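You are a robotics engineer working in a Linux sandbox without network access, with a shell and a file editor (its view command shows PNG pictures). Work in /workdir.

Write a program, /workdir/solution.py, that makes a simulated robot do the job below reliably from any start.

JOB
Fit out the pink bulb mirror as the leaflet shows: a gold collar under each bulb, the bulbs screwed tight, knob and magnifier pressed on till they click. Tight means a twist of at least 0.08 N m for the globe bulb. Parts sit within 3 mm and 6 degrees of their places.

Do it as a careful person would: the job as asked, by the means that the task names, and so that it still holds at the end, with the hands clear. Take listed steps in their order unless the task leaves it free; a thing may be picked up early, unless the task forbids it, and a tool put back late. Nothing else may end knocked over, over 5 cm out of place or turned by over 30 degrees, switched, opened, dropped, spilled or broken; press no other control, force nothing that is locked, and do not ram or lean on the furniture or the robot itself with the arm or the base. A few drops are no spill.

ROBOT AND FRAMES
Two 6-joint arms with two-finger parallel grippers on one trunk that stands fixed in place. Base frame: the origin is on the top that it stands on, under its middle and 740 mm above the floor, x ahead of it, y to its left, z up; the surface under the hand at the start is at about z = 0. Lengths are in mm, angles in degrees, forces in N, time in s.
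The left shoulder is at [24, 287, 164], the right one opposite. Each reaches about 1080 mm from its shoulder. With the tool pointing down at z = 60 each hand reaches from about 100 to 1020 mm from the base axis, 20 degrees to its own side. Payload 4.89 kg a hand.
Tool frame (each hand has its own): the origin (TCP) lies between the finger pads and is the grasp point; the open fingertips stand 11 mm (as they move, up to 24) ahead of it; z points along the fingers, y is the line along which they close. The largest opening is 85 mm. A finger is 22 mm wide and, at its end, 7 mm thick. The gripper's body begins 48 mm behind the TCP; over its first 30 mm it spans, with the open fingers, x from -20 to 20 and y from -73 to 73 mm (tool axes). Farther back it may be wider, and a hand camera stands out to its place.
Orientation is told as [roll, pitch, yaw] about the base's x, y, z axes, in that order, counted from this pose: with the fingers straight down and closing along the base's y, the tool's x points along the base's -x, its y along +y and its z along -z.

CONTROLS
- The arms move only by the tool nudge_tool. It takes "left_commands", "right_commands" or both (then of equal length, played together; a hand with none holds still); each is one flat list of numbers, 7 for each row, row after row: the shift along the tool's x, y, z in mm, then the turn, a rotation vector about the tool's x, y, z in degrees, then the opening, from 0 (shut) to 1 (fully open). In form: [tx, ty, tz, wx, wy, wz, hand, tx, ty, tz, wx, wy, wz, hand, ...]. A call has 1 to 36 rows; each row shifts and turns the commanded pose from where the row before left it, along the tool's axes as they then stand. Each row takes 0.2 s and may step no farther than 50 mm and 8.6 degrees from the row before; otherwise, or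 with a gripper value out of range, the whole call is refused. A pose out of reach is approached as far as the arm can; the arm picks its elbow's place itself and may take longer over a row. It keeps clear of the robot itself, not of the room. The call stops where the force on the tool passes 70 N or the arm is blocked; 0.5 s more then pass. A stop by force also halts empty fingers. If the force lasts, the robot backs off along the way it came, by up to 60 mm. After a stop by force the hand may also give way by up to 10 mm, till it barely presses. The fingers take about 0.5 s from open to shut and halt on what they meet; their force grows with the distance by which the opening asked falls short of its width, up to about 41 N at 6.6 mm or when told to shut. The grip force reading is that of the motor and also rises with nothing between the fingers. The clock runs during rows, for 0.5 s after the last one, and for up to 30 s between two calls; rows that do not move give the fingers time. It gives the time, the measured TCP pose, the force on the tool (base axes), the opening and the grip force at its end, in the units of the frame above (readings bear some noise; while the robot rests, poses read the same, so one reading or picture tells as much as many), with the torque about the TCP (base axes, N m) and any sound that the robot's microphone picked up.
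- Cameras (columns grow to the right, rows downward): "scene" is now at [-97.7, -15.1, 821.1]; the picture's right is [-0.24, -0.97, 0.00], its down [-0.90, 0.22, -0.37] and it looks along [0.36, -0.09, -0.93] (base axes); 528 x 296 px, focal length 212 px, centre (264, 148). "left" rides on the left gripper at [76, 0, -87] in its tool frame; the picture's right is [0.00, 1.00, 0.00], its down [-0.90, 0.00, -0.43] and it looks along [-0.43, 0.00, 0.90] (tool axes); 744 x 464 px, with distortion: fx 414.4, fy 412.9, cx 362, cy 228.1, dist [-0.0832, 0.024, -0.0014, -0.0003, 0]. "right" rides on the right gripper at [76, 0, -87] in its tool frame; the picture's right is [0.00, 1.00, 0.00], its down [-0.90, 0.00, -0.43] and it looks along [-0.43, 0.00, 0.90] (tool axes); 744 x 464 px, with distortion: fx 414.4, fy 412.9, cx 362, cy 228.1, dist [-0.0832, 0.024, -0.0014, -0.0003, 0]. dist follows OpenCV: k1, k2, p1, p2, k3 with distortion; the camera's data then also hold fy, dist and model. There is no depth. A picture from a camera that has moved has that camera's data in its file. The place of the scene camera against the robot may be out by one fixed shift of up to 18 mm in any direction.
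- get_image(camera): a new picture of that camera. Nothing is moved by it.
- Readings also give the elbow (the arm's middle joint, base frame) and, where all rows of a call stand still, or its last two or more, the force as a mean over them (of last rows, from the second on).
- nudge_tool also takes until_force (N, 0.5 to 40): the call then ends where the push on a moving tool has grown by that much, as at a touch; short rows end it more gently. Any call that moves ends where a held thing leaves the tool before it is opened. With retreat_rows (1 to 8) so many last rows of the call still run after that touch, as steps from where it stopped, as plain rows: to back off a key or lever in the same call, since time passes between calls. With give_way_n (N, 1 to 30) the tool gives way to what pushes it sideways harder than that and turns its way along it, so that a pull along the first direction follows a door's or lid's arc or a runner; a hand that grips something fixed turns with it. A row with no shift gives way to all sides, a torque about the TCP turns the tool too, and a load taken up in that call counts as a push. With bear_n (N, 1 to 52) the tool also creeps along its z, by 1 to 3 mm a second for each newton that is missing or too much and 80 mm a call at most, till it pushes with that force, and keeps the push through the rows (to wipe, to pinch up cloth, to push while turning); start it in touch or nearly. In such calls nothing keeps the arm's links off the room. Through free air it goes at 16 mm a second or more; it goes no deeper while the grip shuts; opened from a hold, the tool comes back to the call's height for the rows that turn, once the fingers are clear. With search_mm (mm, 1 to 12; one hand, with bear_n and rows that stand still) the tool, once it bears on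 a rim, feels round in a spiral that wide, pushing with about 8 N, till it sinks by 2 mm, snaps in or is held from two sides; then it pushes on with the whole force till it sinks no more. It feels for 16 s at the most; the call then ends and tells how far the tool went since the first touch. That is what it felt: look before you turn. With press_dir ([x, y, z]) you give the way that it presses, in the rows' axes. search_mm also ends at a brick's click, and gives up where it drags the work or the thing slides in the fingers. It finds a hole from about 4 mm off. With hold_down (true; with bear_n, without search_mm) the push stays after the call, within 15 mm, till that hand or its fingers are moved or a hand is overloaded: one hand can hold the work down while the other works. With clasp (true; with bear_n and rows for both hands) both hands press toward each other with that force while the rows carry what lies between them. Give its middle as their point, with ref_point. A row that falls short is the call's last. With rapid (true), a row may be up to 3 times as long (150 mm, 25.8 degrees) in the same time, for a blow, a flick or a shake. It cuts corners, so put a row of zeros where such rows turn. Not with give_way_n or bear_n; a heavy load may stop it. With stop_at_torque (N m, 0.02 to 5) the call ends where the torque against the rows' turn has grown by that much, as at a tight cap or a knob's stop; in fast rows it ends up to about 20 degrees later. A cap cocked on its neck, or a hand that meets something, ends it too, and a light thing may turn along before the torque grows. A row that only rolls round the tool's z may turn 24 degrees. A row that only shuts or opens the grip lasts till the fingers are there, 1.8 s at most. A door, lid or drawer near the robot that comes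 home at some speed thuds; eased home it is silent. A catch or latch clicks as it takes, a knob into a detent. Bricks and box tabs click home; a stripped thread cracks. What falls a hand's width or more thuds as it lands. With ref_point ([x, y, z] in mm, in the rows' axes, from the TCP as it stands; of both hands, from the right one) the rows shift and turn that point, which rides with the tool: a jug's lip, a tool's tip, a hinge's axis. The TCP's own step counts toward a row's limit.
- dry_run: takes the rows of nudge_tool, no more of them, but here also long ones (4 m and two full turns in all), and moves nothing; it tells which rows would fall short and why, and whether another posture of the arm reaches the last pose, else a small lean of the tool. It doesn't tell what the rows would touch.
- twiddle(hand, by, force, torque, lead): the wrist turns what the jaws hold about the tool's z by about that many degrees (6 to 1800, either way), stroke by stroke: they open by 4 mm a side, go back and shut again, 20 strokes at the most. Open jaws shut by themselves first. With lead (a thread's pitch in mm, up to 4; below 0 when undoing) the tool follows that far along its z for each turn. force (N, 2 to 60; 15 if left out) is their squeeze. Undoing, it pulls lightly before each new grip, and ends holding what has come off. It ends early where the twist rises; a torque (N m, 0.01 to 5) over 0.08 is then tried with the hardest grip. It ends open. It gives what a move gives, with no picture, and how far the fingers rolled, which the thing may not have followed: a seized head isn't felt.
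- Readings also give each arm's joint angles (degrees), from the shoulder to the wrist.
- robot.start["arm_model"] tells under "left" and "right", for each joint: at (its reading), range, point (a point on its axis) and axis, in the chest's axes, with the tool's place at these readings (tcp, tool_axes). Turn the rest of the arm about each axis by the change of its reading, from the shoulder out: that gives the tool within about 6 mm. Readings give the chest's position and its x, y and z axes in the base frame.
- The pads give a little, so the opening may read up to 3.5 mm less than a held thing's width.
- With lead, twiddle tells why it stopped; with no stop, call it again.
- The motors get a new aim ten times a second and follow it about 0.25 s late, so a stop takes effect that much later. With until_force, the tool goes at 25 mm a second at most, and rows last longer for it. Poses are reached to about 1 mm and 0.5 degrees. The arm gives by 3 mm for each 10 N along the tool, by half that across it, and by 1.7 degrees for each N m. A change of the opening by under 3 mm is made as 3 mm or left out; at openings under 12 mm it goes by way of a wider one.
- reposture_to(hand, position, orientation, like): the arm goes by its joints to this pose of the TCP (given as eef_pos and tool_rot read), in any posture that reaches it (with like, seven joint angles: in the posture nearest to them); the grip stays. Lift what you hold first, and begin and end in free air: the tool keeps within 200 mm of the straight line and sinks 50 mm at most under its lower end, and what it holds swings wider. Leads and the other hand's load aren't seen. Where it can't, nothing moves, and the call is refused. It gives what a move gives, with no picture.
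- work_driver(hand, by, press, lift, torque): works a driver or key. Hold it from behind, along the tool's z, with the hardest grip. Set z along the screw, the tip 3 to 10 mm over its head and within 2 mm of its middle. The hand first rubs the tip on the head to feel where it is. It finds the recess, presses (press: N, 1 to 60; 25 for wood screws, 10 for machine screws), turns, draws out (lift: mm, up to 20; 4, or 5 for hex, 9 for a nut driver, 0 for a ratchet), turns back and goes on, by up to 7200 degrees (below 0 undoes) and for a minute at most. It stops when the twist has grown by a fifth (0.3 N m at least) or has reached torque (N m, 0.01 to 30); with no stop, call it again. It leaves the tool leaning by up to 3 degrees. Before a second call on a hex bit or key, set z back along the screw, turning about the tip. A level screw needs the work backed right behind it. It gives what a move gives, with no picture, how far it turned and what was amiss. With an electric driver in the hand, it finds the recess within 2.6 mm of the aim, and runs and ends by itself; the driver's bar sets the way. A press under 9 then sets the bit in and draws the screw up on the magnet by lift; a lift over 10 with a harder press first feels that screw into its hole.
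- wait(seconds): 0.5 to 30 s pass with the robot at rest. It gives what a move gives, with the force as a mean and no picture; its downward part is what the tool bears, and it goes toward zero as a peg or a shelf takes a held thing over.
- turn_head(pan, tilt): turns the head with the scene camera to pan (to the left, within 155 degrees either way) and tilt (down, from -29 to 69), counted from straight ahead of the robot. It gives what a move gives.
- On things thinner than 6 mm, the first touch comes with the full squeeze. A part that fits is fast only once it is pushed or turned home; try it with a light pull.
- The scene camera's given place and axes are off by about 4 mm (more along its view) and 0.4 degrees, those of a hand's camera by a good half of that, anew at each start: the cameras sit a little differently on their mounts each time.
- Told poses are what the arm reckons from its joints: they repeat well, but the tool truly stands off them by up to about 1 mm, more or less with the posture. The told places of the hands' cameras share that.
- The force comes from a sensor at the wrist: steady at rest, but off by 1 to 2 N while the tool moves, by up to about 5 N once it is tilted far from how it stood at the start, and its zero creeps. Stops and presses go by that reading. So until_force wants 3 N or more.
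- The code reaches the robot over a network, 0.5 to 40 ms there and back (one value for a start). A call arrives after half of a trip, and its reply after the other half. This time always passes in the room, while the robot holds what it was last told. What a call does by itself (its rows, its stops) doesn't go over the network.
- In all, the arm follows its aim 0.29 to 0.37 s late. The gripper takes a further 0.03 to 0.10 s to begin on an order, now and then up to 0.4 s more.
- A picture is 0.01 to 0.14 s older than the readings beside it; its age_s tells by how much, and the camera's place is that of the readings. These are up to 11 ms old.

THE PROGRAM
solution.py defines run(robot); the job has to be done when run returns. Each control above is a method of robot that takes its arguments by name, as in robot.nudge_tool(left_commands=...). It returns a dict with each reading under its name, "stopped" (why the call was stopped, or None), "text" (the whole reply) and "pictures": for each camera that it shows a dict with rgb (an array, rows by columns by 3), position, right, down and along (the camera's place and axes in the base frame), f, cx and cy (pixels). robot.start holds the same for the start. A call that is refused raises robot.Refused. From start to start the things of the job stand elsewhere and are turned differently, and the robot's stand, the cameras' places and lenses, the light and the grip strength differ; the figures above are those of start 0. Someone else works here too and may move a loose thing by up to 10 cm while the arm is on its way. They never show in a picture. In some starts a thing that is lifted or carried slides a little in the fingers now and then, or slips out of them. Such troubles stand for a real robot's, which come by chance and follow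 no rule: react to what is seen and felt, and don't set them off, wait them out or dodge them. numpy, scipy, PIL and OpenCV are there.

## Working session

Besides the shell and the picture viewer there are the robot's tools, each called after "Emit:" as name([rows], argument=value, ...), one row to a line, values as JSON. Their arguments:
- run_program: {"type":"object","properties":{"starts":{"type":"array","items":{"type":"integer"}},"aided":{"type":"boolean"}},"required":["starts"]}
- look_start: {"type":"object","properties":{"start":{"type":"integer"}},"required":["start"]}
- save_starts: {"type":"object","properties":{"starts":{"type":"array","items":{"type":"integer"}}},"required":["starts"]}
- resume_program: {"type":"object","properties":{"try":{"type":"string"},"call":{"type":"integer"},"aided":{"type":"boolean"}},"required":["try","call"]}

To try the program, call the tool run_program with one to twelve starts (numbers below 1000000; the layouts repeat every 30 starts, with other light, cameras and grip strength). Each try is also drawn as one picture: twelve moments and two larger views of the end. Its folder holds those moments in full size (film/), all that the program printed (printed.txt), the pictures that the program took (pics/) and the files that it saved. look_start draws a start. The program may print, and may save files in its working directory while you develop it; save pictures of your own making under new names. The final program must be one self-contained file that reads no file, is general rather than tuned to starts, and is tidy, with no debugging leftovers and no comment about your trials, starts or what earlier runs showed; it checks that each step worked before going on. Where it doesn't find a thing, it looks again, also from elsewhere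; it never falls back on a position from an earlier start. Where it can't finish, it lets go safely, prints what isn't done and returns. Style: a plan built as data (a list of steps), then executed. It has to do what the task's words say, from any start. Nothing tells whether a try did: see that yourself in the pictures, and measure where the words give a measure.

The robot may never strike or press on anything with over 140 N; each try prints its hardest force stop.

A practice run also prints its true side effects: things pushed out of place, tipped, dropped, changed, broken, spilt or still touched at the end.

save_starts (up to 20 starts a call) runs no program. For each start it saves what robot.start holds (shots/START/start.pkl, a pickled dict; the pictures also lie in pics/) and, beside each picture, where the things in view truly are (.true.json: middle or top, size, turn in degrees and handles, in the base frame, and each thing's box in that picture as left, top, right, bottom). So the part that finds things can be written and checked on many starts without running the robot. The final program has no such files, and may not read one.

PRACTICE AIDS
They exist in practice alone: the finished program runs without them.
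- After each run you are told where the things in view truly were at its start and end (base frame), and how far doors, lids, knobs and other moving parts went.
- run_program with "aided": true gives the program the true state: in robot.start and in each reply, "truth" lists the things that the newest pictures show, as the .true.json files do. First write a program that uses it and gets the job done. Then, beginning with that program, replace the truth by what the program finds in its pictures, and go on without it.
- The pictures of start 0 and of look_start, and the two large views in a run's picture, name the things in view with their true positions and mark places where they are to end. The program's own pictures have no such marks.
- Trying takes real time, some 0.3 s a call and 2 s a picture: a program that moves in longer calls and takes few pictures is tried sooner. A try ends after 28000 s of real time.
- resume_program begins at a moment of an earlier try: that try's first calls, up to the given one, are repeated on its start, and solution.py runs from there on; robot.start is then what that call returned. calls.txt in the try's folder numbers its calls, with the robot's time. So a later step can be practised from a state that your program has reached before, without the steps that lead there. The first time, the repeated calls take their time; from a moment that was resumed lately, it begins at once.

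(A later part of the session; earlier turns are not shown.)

```bash
cd /workdir && cat src/e_shape.py src/f_kit.py src/g_find.py
```

```text
# ------------------------------------------------------------------------------------------------
# Shapes, and fitting them to pictures. An outline is a pair: points, and the tangents there.
# ------------------------------------------------------------------------------------------------

EDGE_SCATTER, VIEW_SLACK = 1.5, 0.5


def joined(outlines):
    return tuple(np.concatenate(column) for column in zip(*outlines))


def carried(pose, outline):
    return place(pose, outline[0]), rotate(pose, outline[1])


def hoop(radius, height, spacing=2.5):
    ring = circle(max(8, int(2 * np.pi * radius / spacing)))
    return radius * ring + height * Z, np.cross(Z, ring)


def line(start, end, spacing):
    way = np.subtract(end, start, dtype=float)
    count = max(1, int(round(length(way) / spacing)))
    return start + (np.arange(count)[:, None] + 0.5) / count * way, np.tile(unit(way), (count, 1))


def oblong(low, high, height, spacing):
    corners = np.array([(low[0], low[1], height), (high[0], low[1], height),
                        (high[0], high[1], height), (low[0], high[1], height)], float)
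    return joined(line(start, end, spacing) for start, end in zip(corners, np.roll(corners, -1, 0)))


class Turned:
    """A solid of revolution about z: a closed profile of (radius, height), with a ball at the origin if given."""
    GRAIN, MARGIN = 0.25, 8

    def __init__(self, profile, rims, flanks, ball=0.0):
        self.profile, self.ball = np.array(profile, float), ball
        self.rims = [hoop(*self.profile[index]) for index in rims]
        self.flanks = [self.profile[index:index + 2] for index in flanks]
        self.radius, self.top = np.maximum(self.profile.max(0), ball)
        self.spheres = np.r_[[(*point, 0) for corner in self.profile for point in hoop(*corner, 9)[0]], [(0, 0, 0, ball)]]
        self.high = np.array([self.radius, self.top]) + self.MARGIN
        self.low = np.array([-self.high[0], min(self.profile[:, 1].min(), -ball) - self.MARGIN])
        inside = np.zeros(self.cells(self.high)[::-1] + 1, np.uint8)
        for side in (1, -1):
            cv2.fillPoly(inside, [self.cells(self.profile * (side, 1))], 1)
        if ball:
            cv2.circle(inside, self.cells(np.zeros(2)), int(ball / self.GRAIN), 1, -1)
        gaps = [cv2.distanceTransform(mask, cv2.DIST_L2, cv2.DIST_MASK_PRECISE) for mask in (1 - inside, inside)]
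        self.gaps = (gaps[0] - np.maximum(gaps[1] - 1, 0)) * self.GRAIN

    def cells(self, points):
        return ((points - self.low) / self.GRAIN).round().astype(np.int32)

    def solid(self, pose):
        back = inverse(pose)

        def distance(points):
            local = place(back, points)
            flat = np.stack([length(local[..., :2]), local[..., 2]], -1)
            near = np.clip(flat, self.low, self.high)
            cells = self.cells(near)
            return self.gaps[cells[..., 1], cells[..., 0]] + length(flat - near)
        return distance

    def outline(self, eye):
        """The rims, and the contours that the flanks and the ball have from this eye."""
        outlines = list(self.rims)
        out, aside = unit(eye * (1, 1, 0)), unit(np.cross(Z, eye))
        for (r0, z0), (r1, z1) in self.flanks:
            cosine = (r0 + (r1 - r0) / (z1 - z0) * (eye[2] - z0)) / max(length(eye[:2]), 1e-6)
            for sine in np.sqrt(1 - cosine ** 2) * np.array([1, -1]) if abs(cosine) < 0.98 else ():
                spoke = cosine * out + sine * aside
                outlines.append(line(r0 * spoke + z0 * Z, r1 * spoke + z1 * Z, 1.5))
        if self.ball:
            share = self.ball / length(eye)
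            outlines.append(carried(turn_onto(Z, unit(eye)), hoop(self.ball * np.sqrt(1 - share ** 2), self.ball * share)))
        return joined(outlines)

    def seen(self, pose, view, blockers=()):
        """The part of the outline that shows in a view, in the shape's own frame."""
        points, tangents = self.outline(place(inverse(pose), view.eye))
        shown = view.shows(place(pose, points), [self.solid(pose), *blockers])
        return points[shown], tangents[shown]


class Assembly:
    """A thing of blocks with turned pieces on them; its sketch is a sparse outline to search for."""

    def __init__(self, edges, blocks, pieces=(), sketch=None):
        self.edges, self.blocks, self.pieces, self.sketch = edges, blocks, pieces, sketch

    def solids(self, pose):
        return ([box(pose @ where, low, high) for where, low, high in self.blocks]
                + [piece.solid(pose @ where) for where, piece in self.pieces])

    def seen(self, pose, view, blockers=()):
        shown = view.shows(place(pose, self.edges[0]), [*self.solids(pose), *blockers])
        outlines = [(self.edges[0][shown], self.edges[1][shown])]
        return joined(outlines + [carried(where, piece.seen(pose @ where, view, blockers)) for where, piece in self.pieces])


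@dataclass
class Fit:
    """A fitted pose, with the share and the number of the outline's points that lie on edges."""
    pose: np.ndarray
    support: float
    points: float


def nudged(pose, change, axes=np.eye(4)):
    """The pose shifted along, and turned about, axes through its own origin."""
    return (shift(origin(pose) + rotate(axes, change[:3])) @ turn(rotate(axes, change[3:]))
            @ shift(-origin(pose)) @ pose)


def fit(shape, pose, views, slack, reaches=(5, 3, 2, 1.5), blockers=(), axes=np.eye(4), mount_slack=None):
    """Move a shape till its outline lies on the views' edges.

    slack tells by how much the pose may be off, along and about the axes. With mount_slack, the
    camera's place on its mount is fitted too. Each picture as a whole may be off by a pixel or so.
    """
    slack = np.r_[slack, np.zeros(6) if mount_slack is None else mount_slack, np.full(2 * len(views), VIEW_SLACK)]
    steps = np.eye(len(slack))[slack > 0]
    stiffness = np.diag((EDGE_SCATTER / slack[slack > 0]) ** 2)
    mounts = [inverse(view.told) @ view.camera for view in views]

    def posed(change):
        if mount_slack is not None:
            for view, mount in zip(views, mounts):
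                view.remount(mount @ nudged(np.eye(4), change[6:12]))
        return nudged(pose, change[:6], axes)

    def pixels_of(outlines, change):
        now = posed(change)
        return [view.project(place(now, outline[0])) + slip
                for view, outline, slip in zip(views, outlines, change[12:].reshape(-1, 2))]

    change = np.zeros(len(slack))
    for reach in reaches:
        now = posed(change)
        outlines = [shape.seen(now, view, blockers) for view in views]
        pixels = pixels_of(outlines, change)
        normals = [view.normals(*carried(now, outline))[1] for view, outline in zip(views, outlines)]
        offsets, clearness = joined(view.nearest_edges(*pair, reach) for view, *pair in zip(views, pixels, normals))
        if len(offsets) < 20:
            return Fit(now, 0.0, 0.0)
        pixels, normals = np.concatenate(pixels), np.concatenate(normals)
        rates = np.array([((np.concatenate(pixels_of(outlines, change + 0.01 * step)) - pixels) * normals).sum(1) / 0.01
                          for step in steps]).T
        misses = offsets
        for _ in range(4):
            weighted = rates.T * clearness / (1 + (misses / (0.4 * reach)) ** 2) ** 2
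            amounts = np.linalg.solve(weighted @ rates + stiffness, weighted @ offsets - stiffness @ steps @ change)
            misses = offsets - rates @ amounts
        change += amounts @ steps
    matched = clearness * (np.abs(misses) < 1)
    return Fit(posed(change), matched.mean(), matched.sum())


def rank(outline, poses, views, spread):
    """For each pose, how well the outline meets edges in the views, give or take so many pixels."""
    scores = np.zeros(len(poses))
    for view in views:
        maps = view.edge_maps(spread)
        for chunk in np.array_split(np.arange(len(poses)), len(poses) // 2000 + 1):
            pixels, normals = view.normals(*carried(poses[chunk], outline))
            bins = np.round(np.arctan2(normals[..., 1], normals[..., 0]) * EDGE_BINS / np.pi).astype(int) % EDGE_BINS
            cells = np.clip(pixels.round().astype(int), 0, np.array(maps.shape[:0:-1]) - 1)
            scores[chunk] += maps[bins, cells[..., 1], cells[..., 0]].sum(1)
    return scores


def hunt(shape, guess, views, spans, blockers=()):
    """Search the table for a big thing, so far (along x, along y, turned) from the guess."""
    poses = guess[None]
    for step in (9, 3):
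        x, y, yaw = grid(*(np.arange(-span, span + 1e-3, size) for span, size in zip(spans, (step, step, 0.4 * step))))
        poses = (shift(np.c_[x, y, 0 * x])[:, None] @ poses @ turn(Z, yaw)[:, None]).reshape(-1, 4, 4)
        scores = rank(shape.sketch, poses, views, spread=step // 2 + 1)
        poses, spans = poses[np.argsort(-scores)[:40]], (6, 6, 2.4)
    return fit(shape, poses[0], views, (5, 5, 0, 0, 0, 3), blockers=blockers)

# ------------------------------------------------------------------------------------------------
# The kit's measures
# ------------------------------------------------------------------------------------------------

FRAME_TOP, SOCKET_TOP, RACK_TOP = 28.0, 52.0, 30.0
SOCKETS = [shift((u, v, 0)) for u, v in ((0, 102), (118, 60), (-118, 60), (118, -45), (-118, -45))]
SHAFT, STUD = shift((62, -104, 0)), shift((-55, -102, 0))
GLOBE, BULB_TIP = 22.5, 55.5
RACK_HOLES = [shift((57.8 * place_in_row, 0, 0)) for place_in_row in range(-2, 3)]
BULB_LYING, LEAFLET_LEAN = turn(Y, 71.8), turn(Y, 28.6)

SOCKET_SHAPE = Turned([(13, 28), (13, 50.3), (11.6, 52), (8.8, 52), (7.3, 50.3), (7.3, 28)], (0, 1, 4), (0,))
SHAFT_SHAPE = Turned([(7, 28), (7, 31), (3, 31), (3, 42.8), (2, 44), (0, 44), (0, 28)], (1,), (2,))
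STUD_SHAPE = Turned([(9, 28), (9, 31), (5, 31), (5, 37.8), (4, 39), (0, 39), (0, 28)], (1,), (2,))
GLOBE_SHAPE = Turned([(0, 0)], (), (), GLOBE)
GLASS_EDGE = oblong((-83.3, -65.3), (83.3, 68.9), 29.5, 4)
FRAME = Assembly(
    GLASS_EDGE, [(np.eye(4), (-150, -135, 0), (150, 135, FRAME_TOP))],
    [(where, SOCKET_SHAPE) for where in SOCKETS] + [(SHAFT, SHAFT_SHAPE), (STUD, STUD_SHAPE)],
    sketch=joined([oblong((-149, -134), (149, 134), FRAME_TOP, 35), oblong((-83.3, -65.3), (83.3, 68.9), 29.5, 30)]
                  + [carried(where, hoop(7.3, 50.3, 6)) for where in SOCKETS]))
RACK = Assembly(
    joined([oblong((-142, -28), (142, 28), RACK_TOP, 5)] + [carried(hole, hoop(7.6, RACK_TOP)) for hole in RACK_HOLES]),
    [(np.eye(4), (-142, -28, 0), (142, 28, RACK_TOP))],
    sketch=joined([oblong((-142, -28), (142, 28), RACK_TOP, 25)]
                  + [carried(hole, hoop(7.6, RACK_TOP, 6)) for hole in RACK_HOLES]))
LEAFLET = Assembly(
    carried(LEAFLET_LEAN @ turn(Y, -90), oblong((0, -210), (302, 210), 0, 8)),
    [(LEAFLET_LEAN, (0, -210, 0), (5, 210, 302)), (np.eye(4), (0, -210, 0), (193, 210, 3))],
    sketch=carried(LEAFLET_LEAN @ turn(Y, -90), oblong((0, -210), (302, 210), 0, 22)))


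def is_gold(colours):
    return np.percentile(colours[:, 1] / (colours[:, 2] + 5), 75) > 1.15


def is_slate(colours):
    red, _, blue = np.median(colours, 0)
    return red < 1.05 * blue and red < 200 and colours.sum(1).std() < 0.16 * colours.sum(1).mean()


def is_white(colours):
    middle = np.median(colours, 0)
    return middle.mean() > 135 and middle.max() < 1.4 * middle.min() and colours.mean(1).std() < 55


@dataclass(frozen=True, eq=False)
class Kind:
    """A kind of loose part. rim is its plainest circle (radius, height); skin, points that show its colour."""
    name: str
    count: int
    shape: Turned
    rim: tuple
    skin: np.ndarray
    has_colour: Callable


COLLAR = Kind("collar", 5, Turned([(13.6, 0), (22, 0), (22, 9.6), (18, 14), (13.6, 14)], (1, 2, 3, 4), (1,)),
              (22, 8), np.r_[hoop(15.8, 14)[0], hoop(20, 11.9)[0]], is_gold)
KNOB = Kind("knob", 1, Turned([(0, 0), (14, 0), (14, 17.3), (12.7, 19.4), (0, 19.4)], (1, 2, 3), (1,)),
            (13.7, 17), np.r_[hoop(4, 19.4)[0], hoop(9, 19.4)[0]], is_slate)
MAGNIFIER = Kind("magnifier", 1, Turned([(0, 0), (26, 0), (26, 12.7), (25, 14), (23, 14), (0, 14)], (1, 2, 4), (1,)),
                 (25.5, 12), hoop(24.3, 14)[0], is_white)
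BULB = Kind("bulb", 5, Turned([(0, -BULB_TIP), (2.5, -BULB_TIP), (6.9, -51), (6.9, -33), (9.5, -33), (10.7, -26.5),
                               (17.6, -14), (0, 0)], (4,), (1, 2, 4, 5), GLOBE),
            (GLOBE, 0), np.r_[hoop(8, 21.2)[0], hoop(15, 17)[0]], is_white)
KINDS = (COLLAR, KNOB, MAGNIFIER, BULB)


@dataclass(eq=False)
class Part:
    """A part at a pose, and how well the pictures bear that out."""
    kind: Kind
    pose: np.ndarray
    support: float = 1.0

    @property
    def middle(self):
        return place(self.pose, self.kind.rim[1] * Z)

    @property
    def solid(self):
        return self.kind.shape.solid(self.pose)
# ------------------------------------------------------------------------------------------------
# Finding loose parts
# ------------------------------------------------------------------------------------------------

LEAST_VOTE = 0.36
POOR_SUPPORT, LEAST_SUPPORT, FAIR_SUPPORT, GOOD_SUPPORT = 0.3, 0.42, 0.55, 0.7


def directions(step):
    """Unit vectors spread evenly over the sphere, about so many degrees apart."""
    index = np.arange(int(41253 / step ** 2)) + 0.5
    up, around = 1 - 2 * index / len(index), index * np.pi * (3 - np.sqrt(5))
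    return np.c_[np.sqrt(1 - up ** 2) * np.cos(around), np.sqrt(1 - up ** 2) * np.sin(around), up]


def globe_centre(centre, eye, views):
    """Where along the sight line through centre the views agree best on a globe."""
    centres = eye + (centre - eye) * ((np.arange(GLOBE, 100, 2.0) - eye[2]) / (centre[2] - eye[2]))[:, None]
    scores = -0.02 * np.abs(centres[:, 2] - GLOBE)
    for view in views:
        facing = turn_onto(Z, unit(view.eye - centre))
        ring, tangents = carried(facing, hoop(GLOBE, 0, 4))
        points = (centres[:, None] + ring).reshape(-1, 3)
        offsets, clearness = view.nearest_edges(*view.normals(points, np.tile(tangents, (len(centres), 1))), 3)
        scores += ((clearness * np.exp(-0.3 * offsets ** 2) - 0.3) * view.shows(points)).reshape(len(centres), -1).sum(1)
    return centres[scores.argmax()]


def cap_direction(centre, views, caps, likeliest):
    """Of the directions, the one along which a neck and a cap of the globe's tint stand out of it."""
    stations, radii = np.array([(24, 12), (28, 10.4), (32, 9.6), (36, 7), (40, 7), (44, 7), (48, 7), (51, 7)]).T
    spine = centre + stations[:, None] * caps[:, None]
    scores = -np.minimum(angle_between(caps, likeliest) / 20, 1)
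    for view in views:
        sight = unit(spine - view.eye)
        aside = unit(np.cross(caps[:, None], sight))
        contrasts = [length(np.subtract(*(sample(view.rgb, view.project(spine + side * (radii + off)[:, None] * aside))
                                          for off in (-3, 3)))) for side in (1, -1)]
        contrast = np.minimum(*contrasts)
        tint = length(np.subtract(*(unit(sample(view.rgb, view.project(points))) for points in (spine, centre))))
        shown = view.shows(spine) & (length(np.cross(centre - spine, sight)) > GLOBE + 1)
        scores += ((contrast / (contrast + 30) / (1 + (tint / 0.13) ** 4) - 0.4) * shown).sum(1)
    return caps[scores.argmax()]


def fit_bulb(centre, views, blockers):
    caps = directions(4)
    caps = caps[(centre[2] + BULB_TIP * caps[:, 2] > 0) & (caps[:, 2] < 0.7)]
    pose = shift(centre) @ turn_onto(-Z, cap_direction(centre, views, caps, -Z))
    return fit(BULB.shape, pose, views, (6, 6, 6, 8, 8, 8), blockers=blockers)


def has_colour(kind, pose, view, blockers):
    if kind is BULB:
        pose = shift(origin(pose)) @ turn_onto(Z, unit(view.eye - origin(pose)))
    skin = place(pose, kind.skin)
    shown = view.colours(skin)
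    return len(shown) > 0.5 * len(skin) and kind.has_colour(shown) and view.shows(skin, blockers).mean() > 0.5


def is_borne(kind, pose, supports):
    """Whether the table, or else one of the supports, is near enough to hold a part up there."""
    lowest, reach = (GLOBE + 4, GLOBE + 18) if kind is BULB else (3, 3)
    return origin(pose)[2] < lowest or any(distance(origin(pose)) < reach for distance in supports)


def find_parts(views, supports, blockers, kinds=KINDS, around=None):
    """The parts that the views show, best first; with around (a point and a distance), only those there."""
    found = []
    for kind in kinds:
        bases = (GLOBE, 35, 50, 65) if kind is BULB else (0, FRAME_TOP)
        circles = [(vote, centre, view) for view, base in product(views, bases)
                   for vote, centre in view.circles(kind.rim[0], base + kind.rim[1], LEAST_VOTE)]
        for _, centre, view in sorted(circles, key=lambda circle: -circle[0]):
            pose = shift(centre - kind.rim[1] * Z)
            elsewhere = around is not None and length((centre - around[0])[:2]) > around[1]
            known = any(part.kind is kind and part.support > FAIR_SUPPORT
                        and length(np.cross(part.middle - view.eye, unit(centre - view.eye))) < 16 for part in found)
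            if elsewhere or known or not is_borne(kind, pose, supports) or not has_colour(kind, pose, view, blockers):
                continue
            seeing = [other for other in views if other.covers(centre, 20)]
            if kind is BULB:
                result = fit_bulb(globe_centre(centre, view.eye, seeing), seeing, blockers)
            else:
                result = fit(kind.shape, pose, seeing, (4, 4, 0.3, 0, 0, 0), blockers=blockers)
            if result.support > LEAST_SUPPORT and is_borne(kind, result.pose, supports):
                found.append(Part(kind, result.pose, result.support))
    kept = []
    for part in sorted(found, key=lambda part: -part.support):
        if all(length((part.middle - other.middle)[:2]) > 28 for other in kept):
            kept.append(part)
    return kept


def refit(shape, pose, views, slack, spread, blockers=(), axes=np.eye(4)):
    """Fit a shape that was last seen at this pose, trying from farther off till a fit is good."""
    changes = np.stack(grid(*(np.unique(np.array([-1, -0.5, 0, 0.5, 1]) * most) for most in spread)), -1)
    best = Fit(pose, 0.0, 0.0)
    for change in changes[np.argsort(length(changes), kind="stable")]:
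        result = fit(shape, nudged(pose, change, axes), views, slack, (7, 4, 2.5, 1.5), blockers, axes)
        best = max(best, result, key=lambda one: one.support)
        if best.support > GOOD_SUPPORT:
            break
    return best


def fit_held(part, view):
    """Where a part, thought to be at its pose in the tool's frame, truly sits between the fingers."""
    shape, pose = part.kind.shape, view.tool @ part.pose
    if part.kind is BULB:
        centre = origin(refit(GLOBE_SHAPE, pose, [view], (4, 1.5, 3, 0, 0, 0), (12, 0, 12, 0, 0, 0), axes=view.tool).pose)
        caps = directions(3)
        caps = caps[angle_between(caps, -axis_of(pose)) < 40]
        pose = shift(centre) @ turn_onto(-Z, cap_direction(centre, [view], caps, -axis_of(pose)))
        result = fit(shape, pose, [view], (2, 1.5, 2, 6, 6, 6), axes=view.tool)
    else:
        result = refit(shape, pose, [view], (3, 1.5, 1, 0.2, 1, 0.2), (12, 0, 10, 0, 0, 0), axes=view.tool)
    return Part(part.kind, inverse(view.tool) @ result.pose, result.support)
```

```bash
cd /workdir && cat src/h_rig.py src/i_bench.py
```

```text
# ------------------------------------------------------------------------------------------------
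# Moving an arm
# ------------------------------------------------------------------------------------------------

ROW_STEP, FEELING_STEP, ROW_TURN, ROWS_A_CALL = 45, 2, 8, 34
TRAVEL_FLOOR = 70
TRAVEL_MARGIN = 12
SELF_MARGIN = 34
JOINT_EFFORT = np.array([1.5, 1.5, 1.5, 1, 1, 0.7])
NOTHING = np.zeros((0, 4))


class Trouble(Exception):
    """A step did not go as planned; the message tells what was seen or felt."""


class Unreachable(Trouble):
    """The arm has no way to where it is needed."""


class Lost(Trouble):
    """A part isn't where it was left."""


class Arm:
    """One arm with its gripper and camera."""

    def __init__(self, robot, hand):
        self.robot, self.hand = robot, hand
        self.readings = robot.start
        self.asked = FULL_OPENING
        self.held = None
        self.mount = np.eye(4)
        self.calibrated = False
        self.heard = ""

    def read(self, name):
        return self.readings[f"{self.hand}_{name}"]

    @property
    def tool(self):
        roll, pitch, yaw = self.read("tool_rot")
        return shift(self.read("eef_pos")) @ turn(Z, yaw) @ turn(Y, pitch) @ turn(X, roll) @ DOWN

    @property
    def joints(self):
        return np.delete(self.read("joint angles"), 2)

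    @property
    def opening(self):
        return float(np.clip(self.read("opening"), 0, FULL_OPENING))

    @property
    def load(self):
        return moved(self.held.pose, self.held.kind.shape.spheres) if self.held else NOTHING

    def look(self):
        picture = self.robot.get_image(camera=self.hand)["pictures"][self.hand]
        return View(picture, self.tool, self.opening, self.mount)

    def commands(self, way, rest=0):
        """The rows that lead through these poses and then stand still for so many more."""
        poses = np.concatenate([[self.tool], way, np.repeat(way[-1:], rest, 0)])
        steps = inverse(poses[:-1]) @ poses[1:]
        rows = np.c_[origin(steps), turn_vector(steps), np.full(len(steps), self.asked / FULL_OPENING)]
        return {f"{self.hand}_commands": rows.round(4).ravel().tolist()}

    def send(self, way, rest=0, **options):
        """One call; gives why it was stopped, if it was."""
        self.readings = self.robot.nudge_tool(**self.commands(way, rest), **options)
        self.heard += str(self.readings.get("heard", ""))
        return self.readings["stopped"]

    def grip(self, opening):
        self.asked = float(opening)
        self.send(self.tool[None], rest=1)

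    def follow(self, way):
        """Go through free air, and make sure of having arrived."""
        for first in range(0, len(way), ROWS_A_CALL):
            leg = way[first:first + ROWS_A_CALL]
            stopped = self.send(leg, rest=1)
            miss = length(origin(self.tool) - origin(leg[-1]))
            if stopped or miss > 12 or length(turn_vector(inverse(self.tool) @ leg[-1])) > 3:
                raise Trouble(f"the {self.hand} hand ended {miss:.0f} mm off its way ({stopped or 'no stop'})")

    def move(self, goal):
        self.follow(straight(self.tool, goal, ROW_STEP))

    def rise(self, height):
        """Go straight up; after a press the arm first gives back its bend, so it may end lower."""
        stopped = self.send(straight(self.tool, shift(height * Z) @ self.tool, 20), rest=1)
        if stopped:
            raise Trouble(f"the {self.hand} hand was stopped on its way up ({stopped})")

    def settle(self, goal):
        """Go straight to a pose and trim what is left."""
        self.move(goal)
        for _ in range(2):
            if length(origin(goal) - origin(self.tool)) > 0.7:
                self.move(goal)

    def feel(self, goal, force):
        """Go straight and slowly toward a pose; gives why that ended early, if it did."""
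        step = max(FEELING_STEP, length(origin(goal) - origin(self.tool)) / ROWS_A_CALL)
        return self.send(straight(self.tool, goal, step), rest=1, until_force=force)

    def press(self, force, **options):
        """Bear straight down with a force."""
        self.send(self.tool[None], rest=11, bear_n=force, press_dir=rotate(inverse(self.tool), -Z).tolist(), **options)

    def screw(self, most, torque, pitch):
        """Turn what is between the fingers by so many degrees at most; tells whether the twist rose to that torque."""
        self.readings = self.robot.twiddle(hand=self.hand, by=most, force=15, torque=torque, lead=pitch)
        self.asked = self.opening
        return "rose to the torque" in str(self.readings["stopped"])

    def room(self, tools, obstacles, opening=None, load=None):
        """The hand's gap to the obstacles at each pose; minus infinity where the arm can't take it."""
        joints = joints_for(self.hand, tools)
        gaps = np.full(len(tools), -np.inf)
        able = np.flatnonzero(~np.isnan(joints[:, 0]))
        if len(able):
            able = able[(self_clearance(joints[able]) > SELF_MARGIN)
                        & (clearance(link_spheres(self.hand, joints[able])[:, len(LINKS[0]):], obstacles) > LINK_MARGIN)]
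        if len(able):
            spheres = np.r_[gripper(self.opening if opening is None else opening), self.load if load is None else load]
            gaps[able] = clearance(moved(tools[able], spheres), obstacles)
        return gaps

    def effort(self, tools):
        """How far the joints have to go to each pose."""
        way = length((joints_for(self.hand, tools) - self.joints) * JOINT_EFFORT)
        return np.nan_to_num(way, nan=np.inf)

    def raised(self, tools, floor):
        """The poses, lifted so that nothing of the hand or its load is below the floor."""
        lowest = clearance(moved(tools, np.r_[gripper(self.opening), self.load]), [table])
        return shift(np.maximum(0, floor - lowest)[..., None] * Z) @ tools

    def swing(self, start, goal):
        """Poses along the joints' straight way from start (left out) to goal."""
        count = 1
        while True:
            tools = tool_at(self.hand, np.linspace(start, goal, count + 1))
            steps = inverse(tools[:-1]) @ tools[1:]
            excess = max(length(origin(steps)).max() / ROW_STEP, length(turn_vector(steps)).max() / ROW_TURN,
                         np.abs(goal - start).max() / count / 12)
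            if excess <= 1:
                return tools[1:]
            count = max(count + 1, int(count * excess))

    def route(self, goal, obstacles):
        """A clear way to the goal, or None: straight up, across by the joints, and straight down."""
        lifts = [(floor, via) for via in ([], [READY]) for floor in TRAVEL_FLOOR + np.array([0, 55, 130, 230])]
        for floor, via in lifts:
            over_start, over_goal = self.raised(self.tool, floor), self.raised(goal, floor)
            up, down = straight(self.tool, over_start, ROW_STEP), straight(over_goal, goal, ROW_STEP)
            first, last = joints_for(self.hand, np.array([over_start, over_goal]))
            if np.isnan([first, last]).any():
                continue
            stations = [first, *via, last]
            across = np.concatenate([self.swing(*pair) for pair in zip(stations, stations[1:])])
            ground = box(np.eye(4), (-2000, -2000, -100), (2000, 2000, TRAVEL_FLOOR - 2 * TRAVEL_MARGIN))
            if (self.room(across, obstacles + [ground]).min() > TRAVEL_MARGIN
                    and self.room(np.r_[up, down], obstacles).min() > 0):
                way = np.r_[up, across, down]
                distinct = np.abs(np.diff(np.r_[[self.tool], way], axis=0)).max((1, 2)) > 1e-3
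                distinct[-1] = True
                return way[distinct]
        return None

    def allowed(self, way):
        """Whether the robot itself would go this way to its end."""
        stations = way[np.unique(np.linspace(0, len(way) - 1, ROWS_A_CALL).round().astype(int))]
        return f"{self.hand} hand would fall short" not in self.robot.dry_run(**self.commands(stations))

    def travel(self, goals, obstacles, costs=0, onward=None):
        """Go to the cheapest goal that has a clear way, and from which its onward pose is in reach."""
        costs = self.effort(goals) + costs + np.where(self.room(goals, obstacles) > 0, 0, np.inf)
        for index in np.argsort(costs)[:20]:
            way = self.route(goals[index], obstacles) if np.isfinite(costs[index]) else None
            if way is not None and self.allowed(way if onward is None else np.r_[way, [onward[index]]]):
                self.follow(way)
                return index
        raise Unreachable(f"the {self.hand} hand finds no clear way")

    def look_at(self, spot, distance, obstacles, slant=0, unlike=()):
        """Take a picture of a spot, as nearly at that slant and as unlike those views as can be."""
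        yaws, slants = grid(np.arange(-180, 180, 15), (0, 13, 26, 40))
        tools = shift(spot) @ upright(yaws, CAMERA_LEAN - slants) @ shift(-CAMERA - distance * CAMERA_SIGHT)
        sights = moved(tools, beads(CAMERA, CAMERA + (distance - 50) * CAMERA_SIGHT, 15))
        costs = 8 * np.abs(slants - slant) + 1000 * (clearance(sights, obstacles) < 0)
        for view in unlike:
            costs += 10 * np.maximum(0, 80 - length(turn_vector(inverse(view.tool) @ tools)))
        self.travel(tools, obstacles, costs)
        return self.look()
# ------------------------------------------------------------------------------------------------
# What is known of the table, and where there is room for the fingers
# ------------------------------------------------------------------------------------------------

TIP_CLEARANCE = 2.0
UNSEEN_LEAFLET = box(np.eye(4), (440, -400, 0), (760, 400, 270))
NEIGHBOURS_FRONT, NEIGHBOURS_SIDE = 450, 460


class Bench:
    """Where things were last seen. mounted gives, for each step whose part is on the frame, its height."""

    def __init__(self):
        self.frame = self.first_frame = self.rack = self.leaflet = None
        self.loose, self.mounted = [], {}
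        self.overviews, self.clutter = [], np.zeros((0, 3))
        self.missed_grasps = []

    def on_site(self, step, height):
        return self.frame @ step.site @ shift(height * Z)

    def mounted_parts(self):
        return [Part(step.kind, self.on_site(step, height)) for step, height in self.mounted.items()]

    def supports(self):
        """What a part may lie on besides the table."""
        placed = [shape.solids(pose) for shape, pose in ((FRAME, self.frame), (RACK, self.rack)) if pose is not None]
        return sum(placed, [part.solid for part in self.mounted_parts()])

    def blockers(self):
        """What may hide a loose part from a camera."""
        return self.supports() + HEAD_POLE + ([] if self.leaflet is None else LEAFLET.solids(self.leaflet))

    def keep_out(self):
        """The leaflet, the window behind it, and the leaflets of the workplaces on either side."""
        if self.leaflet is None:
            return [UNSEEN_LEAFLET]
        left, right = (max([NEIGHBOURS_SIDE] + [side * part.middle[1] + 110 for part in self.loose]) for side in (1, -1))
        leaning = shift(NEIGHBOURS_FRONT * X) @ LEAFLET_LEAN
        return [box(self.leaflet @ LEAFLET_LEAN, (0, -212, 0), (150, 212, 303)),
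                box(self.leaflet, (0, -212, 0), (200, 212, 4)), box(self.leaflet, (200, -2000, 0), (900, 2000, 2000)),
                box(leaning, (0, left, 0), (150, 2000, 303)), box(leaning, (0, -2000, 0), (150, -right, 303))]

    def things(self, hand, but=None):
        """All that stands on the table around an arm."""
        return (robot_around(hand) + self.keep_out() + self.supports()
                + [part.solid for part in self.loose if part is not but])

    def beside_frame(self):
        rack = [] if self.rack is None else RACK.solids(self.rack)
        return HEAD_POLE + self.keep_out() + rack + [part.solid for part in self.loose if origin(part.pose)[2] < FRAME_TOP - 1]

    def obstacles(self, hand):
        return [table] + self.things(hand)

    def find(self, views, around=None):
        """Note the loose parts that the views show, in the place of those that were thought to be there."""
        found = [part for part in find_parts(views, self.supports(), self.blockers(), around=around)
                 if not any(part.kind is other.kind and length((part.middle - other.middle)[:2]) < 10
                            for other in self.mounted_parts())]
        self.loose = found + [old for old in self.loose if all(length((old.middle - new.middle)[:2]) > 28 for new in found)]
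        return found

    def note_clutter(self, hand):
        """Note where the overviews show no bare table although nothing known is there."""
        x, y = grid(np.arange(60, 700, 8), np.arange(-500, 501, 8))
        points = np.c_[x, y, 0 * x + 8]
        marked = points[np.min([view.steepness(points) for view in self.overviews], 0) > 3 * FAINT_EDGE]
        self.clutter = marked[clearance(np.c_[marked, 0 * marked[:, 0]][:, None], self.things(hand)) > 20]

    def free_spots(self, hand, near):
        """Bare spots of the table with room around them, the best first."""
        x, y = grid(np.arange(125, 601, 15), np.arange(-405, 406, 15))
        spots = np.c_[x, y, 0 * x]
        gaps = np.minimum(clearance(np.c_[spots + 3 * Z, 0 * x][:, None], self.things(hand)),
                          length(spots[:, None] - self.clutter).min(1, initial=np.inf))
        costs = length(spots - near) + 15 * np.maximum(0, 90 - gaps)
        return spots[[index for index in np.argsort(costs) if gaps[index] > 45]]


@dataclass
class Grasps:
    """Tool poses that take hold of a part where it is so wide, and what speaks against each."""
    tools: np.ndarray
    costs: np.ndarray
    width: float


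def by_the_rim(part):
    width = 2 * part.kind.shape.radius
    yaws, pitches = grid(np.arange(0, 360, 7.5), (0, -12, 12, -24, 24))
    tips = shift(np.outer(TIP_CLEARANCE + 11 * np.abs(np.sin(np.radians(pitches))), Z))
    return Grasps(part.pose @ tips @ upright(yaws, pitches) @ shift(-fingertip(width) * Z), 15 * np.abs(pitches), width)


def by_the_globe(part, slants=(28, 36, 44, 52), twists=(0, -18, 18, -36, 36)):
    """The usual slants and twists leave the cap in the camera's sight, and room to set it in a socket."""
    spins, slants, twists, depths = grid(np.arange(0, 360, 15), slants, twists, (10, 16))
    tools = part.pose @ upright(spins, -slants) @ turn(Z, twists) @ shift(np.outer(-depths, Z))
    return Grasps(tools, 4 * np.abs(slants - 36) + 4 * np.abs(wrapped(twists)) + 20 * (depths - 10), 2 * GLOBE)


def by_the_globe_anyhow(part):
    return by_the_globe(part, (20, 45, 70, 95), np.arange(0, 360, 20))


def by_the_cap(part):
    spins, slants, twists = grid(np.arange(0, 360, 10), (60, 70, 80, 90), (0, 180))
    tools = part.pose @ shift(-46.5 * Z) @ upright(spins, -slants) @ turn(Z, twists) @ shift((3 - fingertip(14)) * Z)
    return Grasps(tools, 2 * twists, 14)


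# The ways to take a part, best first: the grasps, the play on each side of it, and the least gap to other things.
FLAT_WAYS = [(by_the_rim, 7, 4), (by_the_rim, 4, 1.5)]
BULB_WAYS = [(by_the_globe, 7, 4), (by_the_globe, 4, 2.5), (by_the_globe_anyhow, 5, 3), (by_the_cap, 5, 3),
             (by_the_globe_anyhow, 3, 1), (by_the_cap, 3, 1)]


def usable_grasps(way, part, arm, bench):
    """Those grasps of one way that this arm has room for."""
    make, play, least_gap = way
    grasps, things = make(part), bench.things(arm.hand, but=part)
    opening, tilts = grasps.width + 2 * play, angle_between(axis_of(grasps.tools), -Z)
    tools, costs = grasps.tools[tilts < 60], (grasps.costs + 2 * tilts)[tilts < 60]
    kept = ((clearance(moved(tools, gripper(grasps.width)), [table]) > 0.5 * TIP_CLEARANCE)
            & (clearance(moved(tools, gripper(opening)), [part.solid]) > 0.5 * play))
    for lift in (0, 20, 40):
        tools, costs = tools[kept], costs[kept]
        gaps = arm.room(shift(lift * Z) @ tools, things, opening, NOTHING)
        kept, costs = gaps > least_gap, costs + 25 * np.maximum(0, 12 - gaps)
    for missed in bench.missed_grasps:
        alike = np.abs(tools[:, :3, 1] @ missed[:3, 1]) > 0.85
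        costs = costs + 500 * (alike & (length(origin(tools) - origin(missed)) < 20))
    return Grasps(tools[kept], costs[kept], grasps.width)
```

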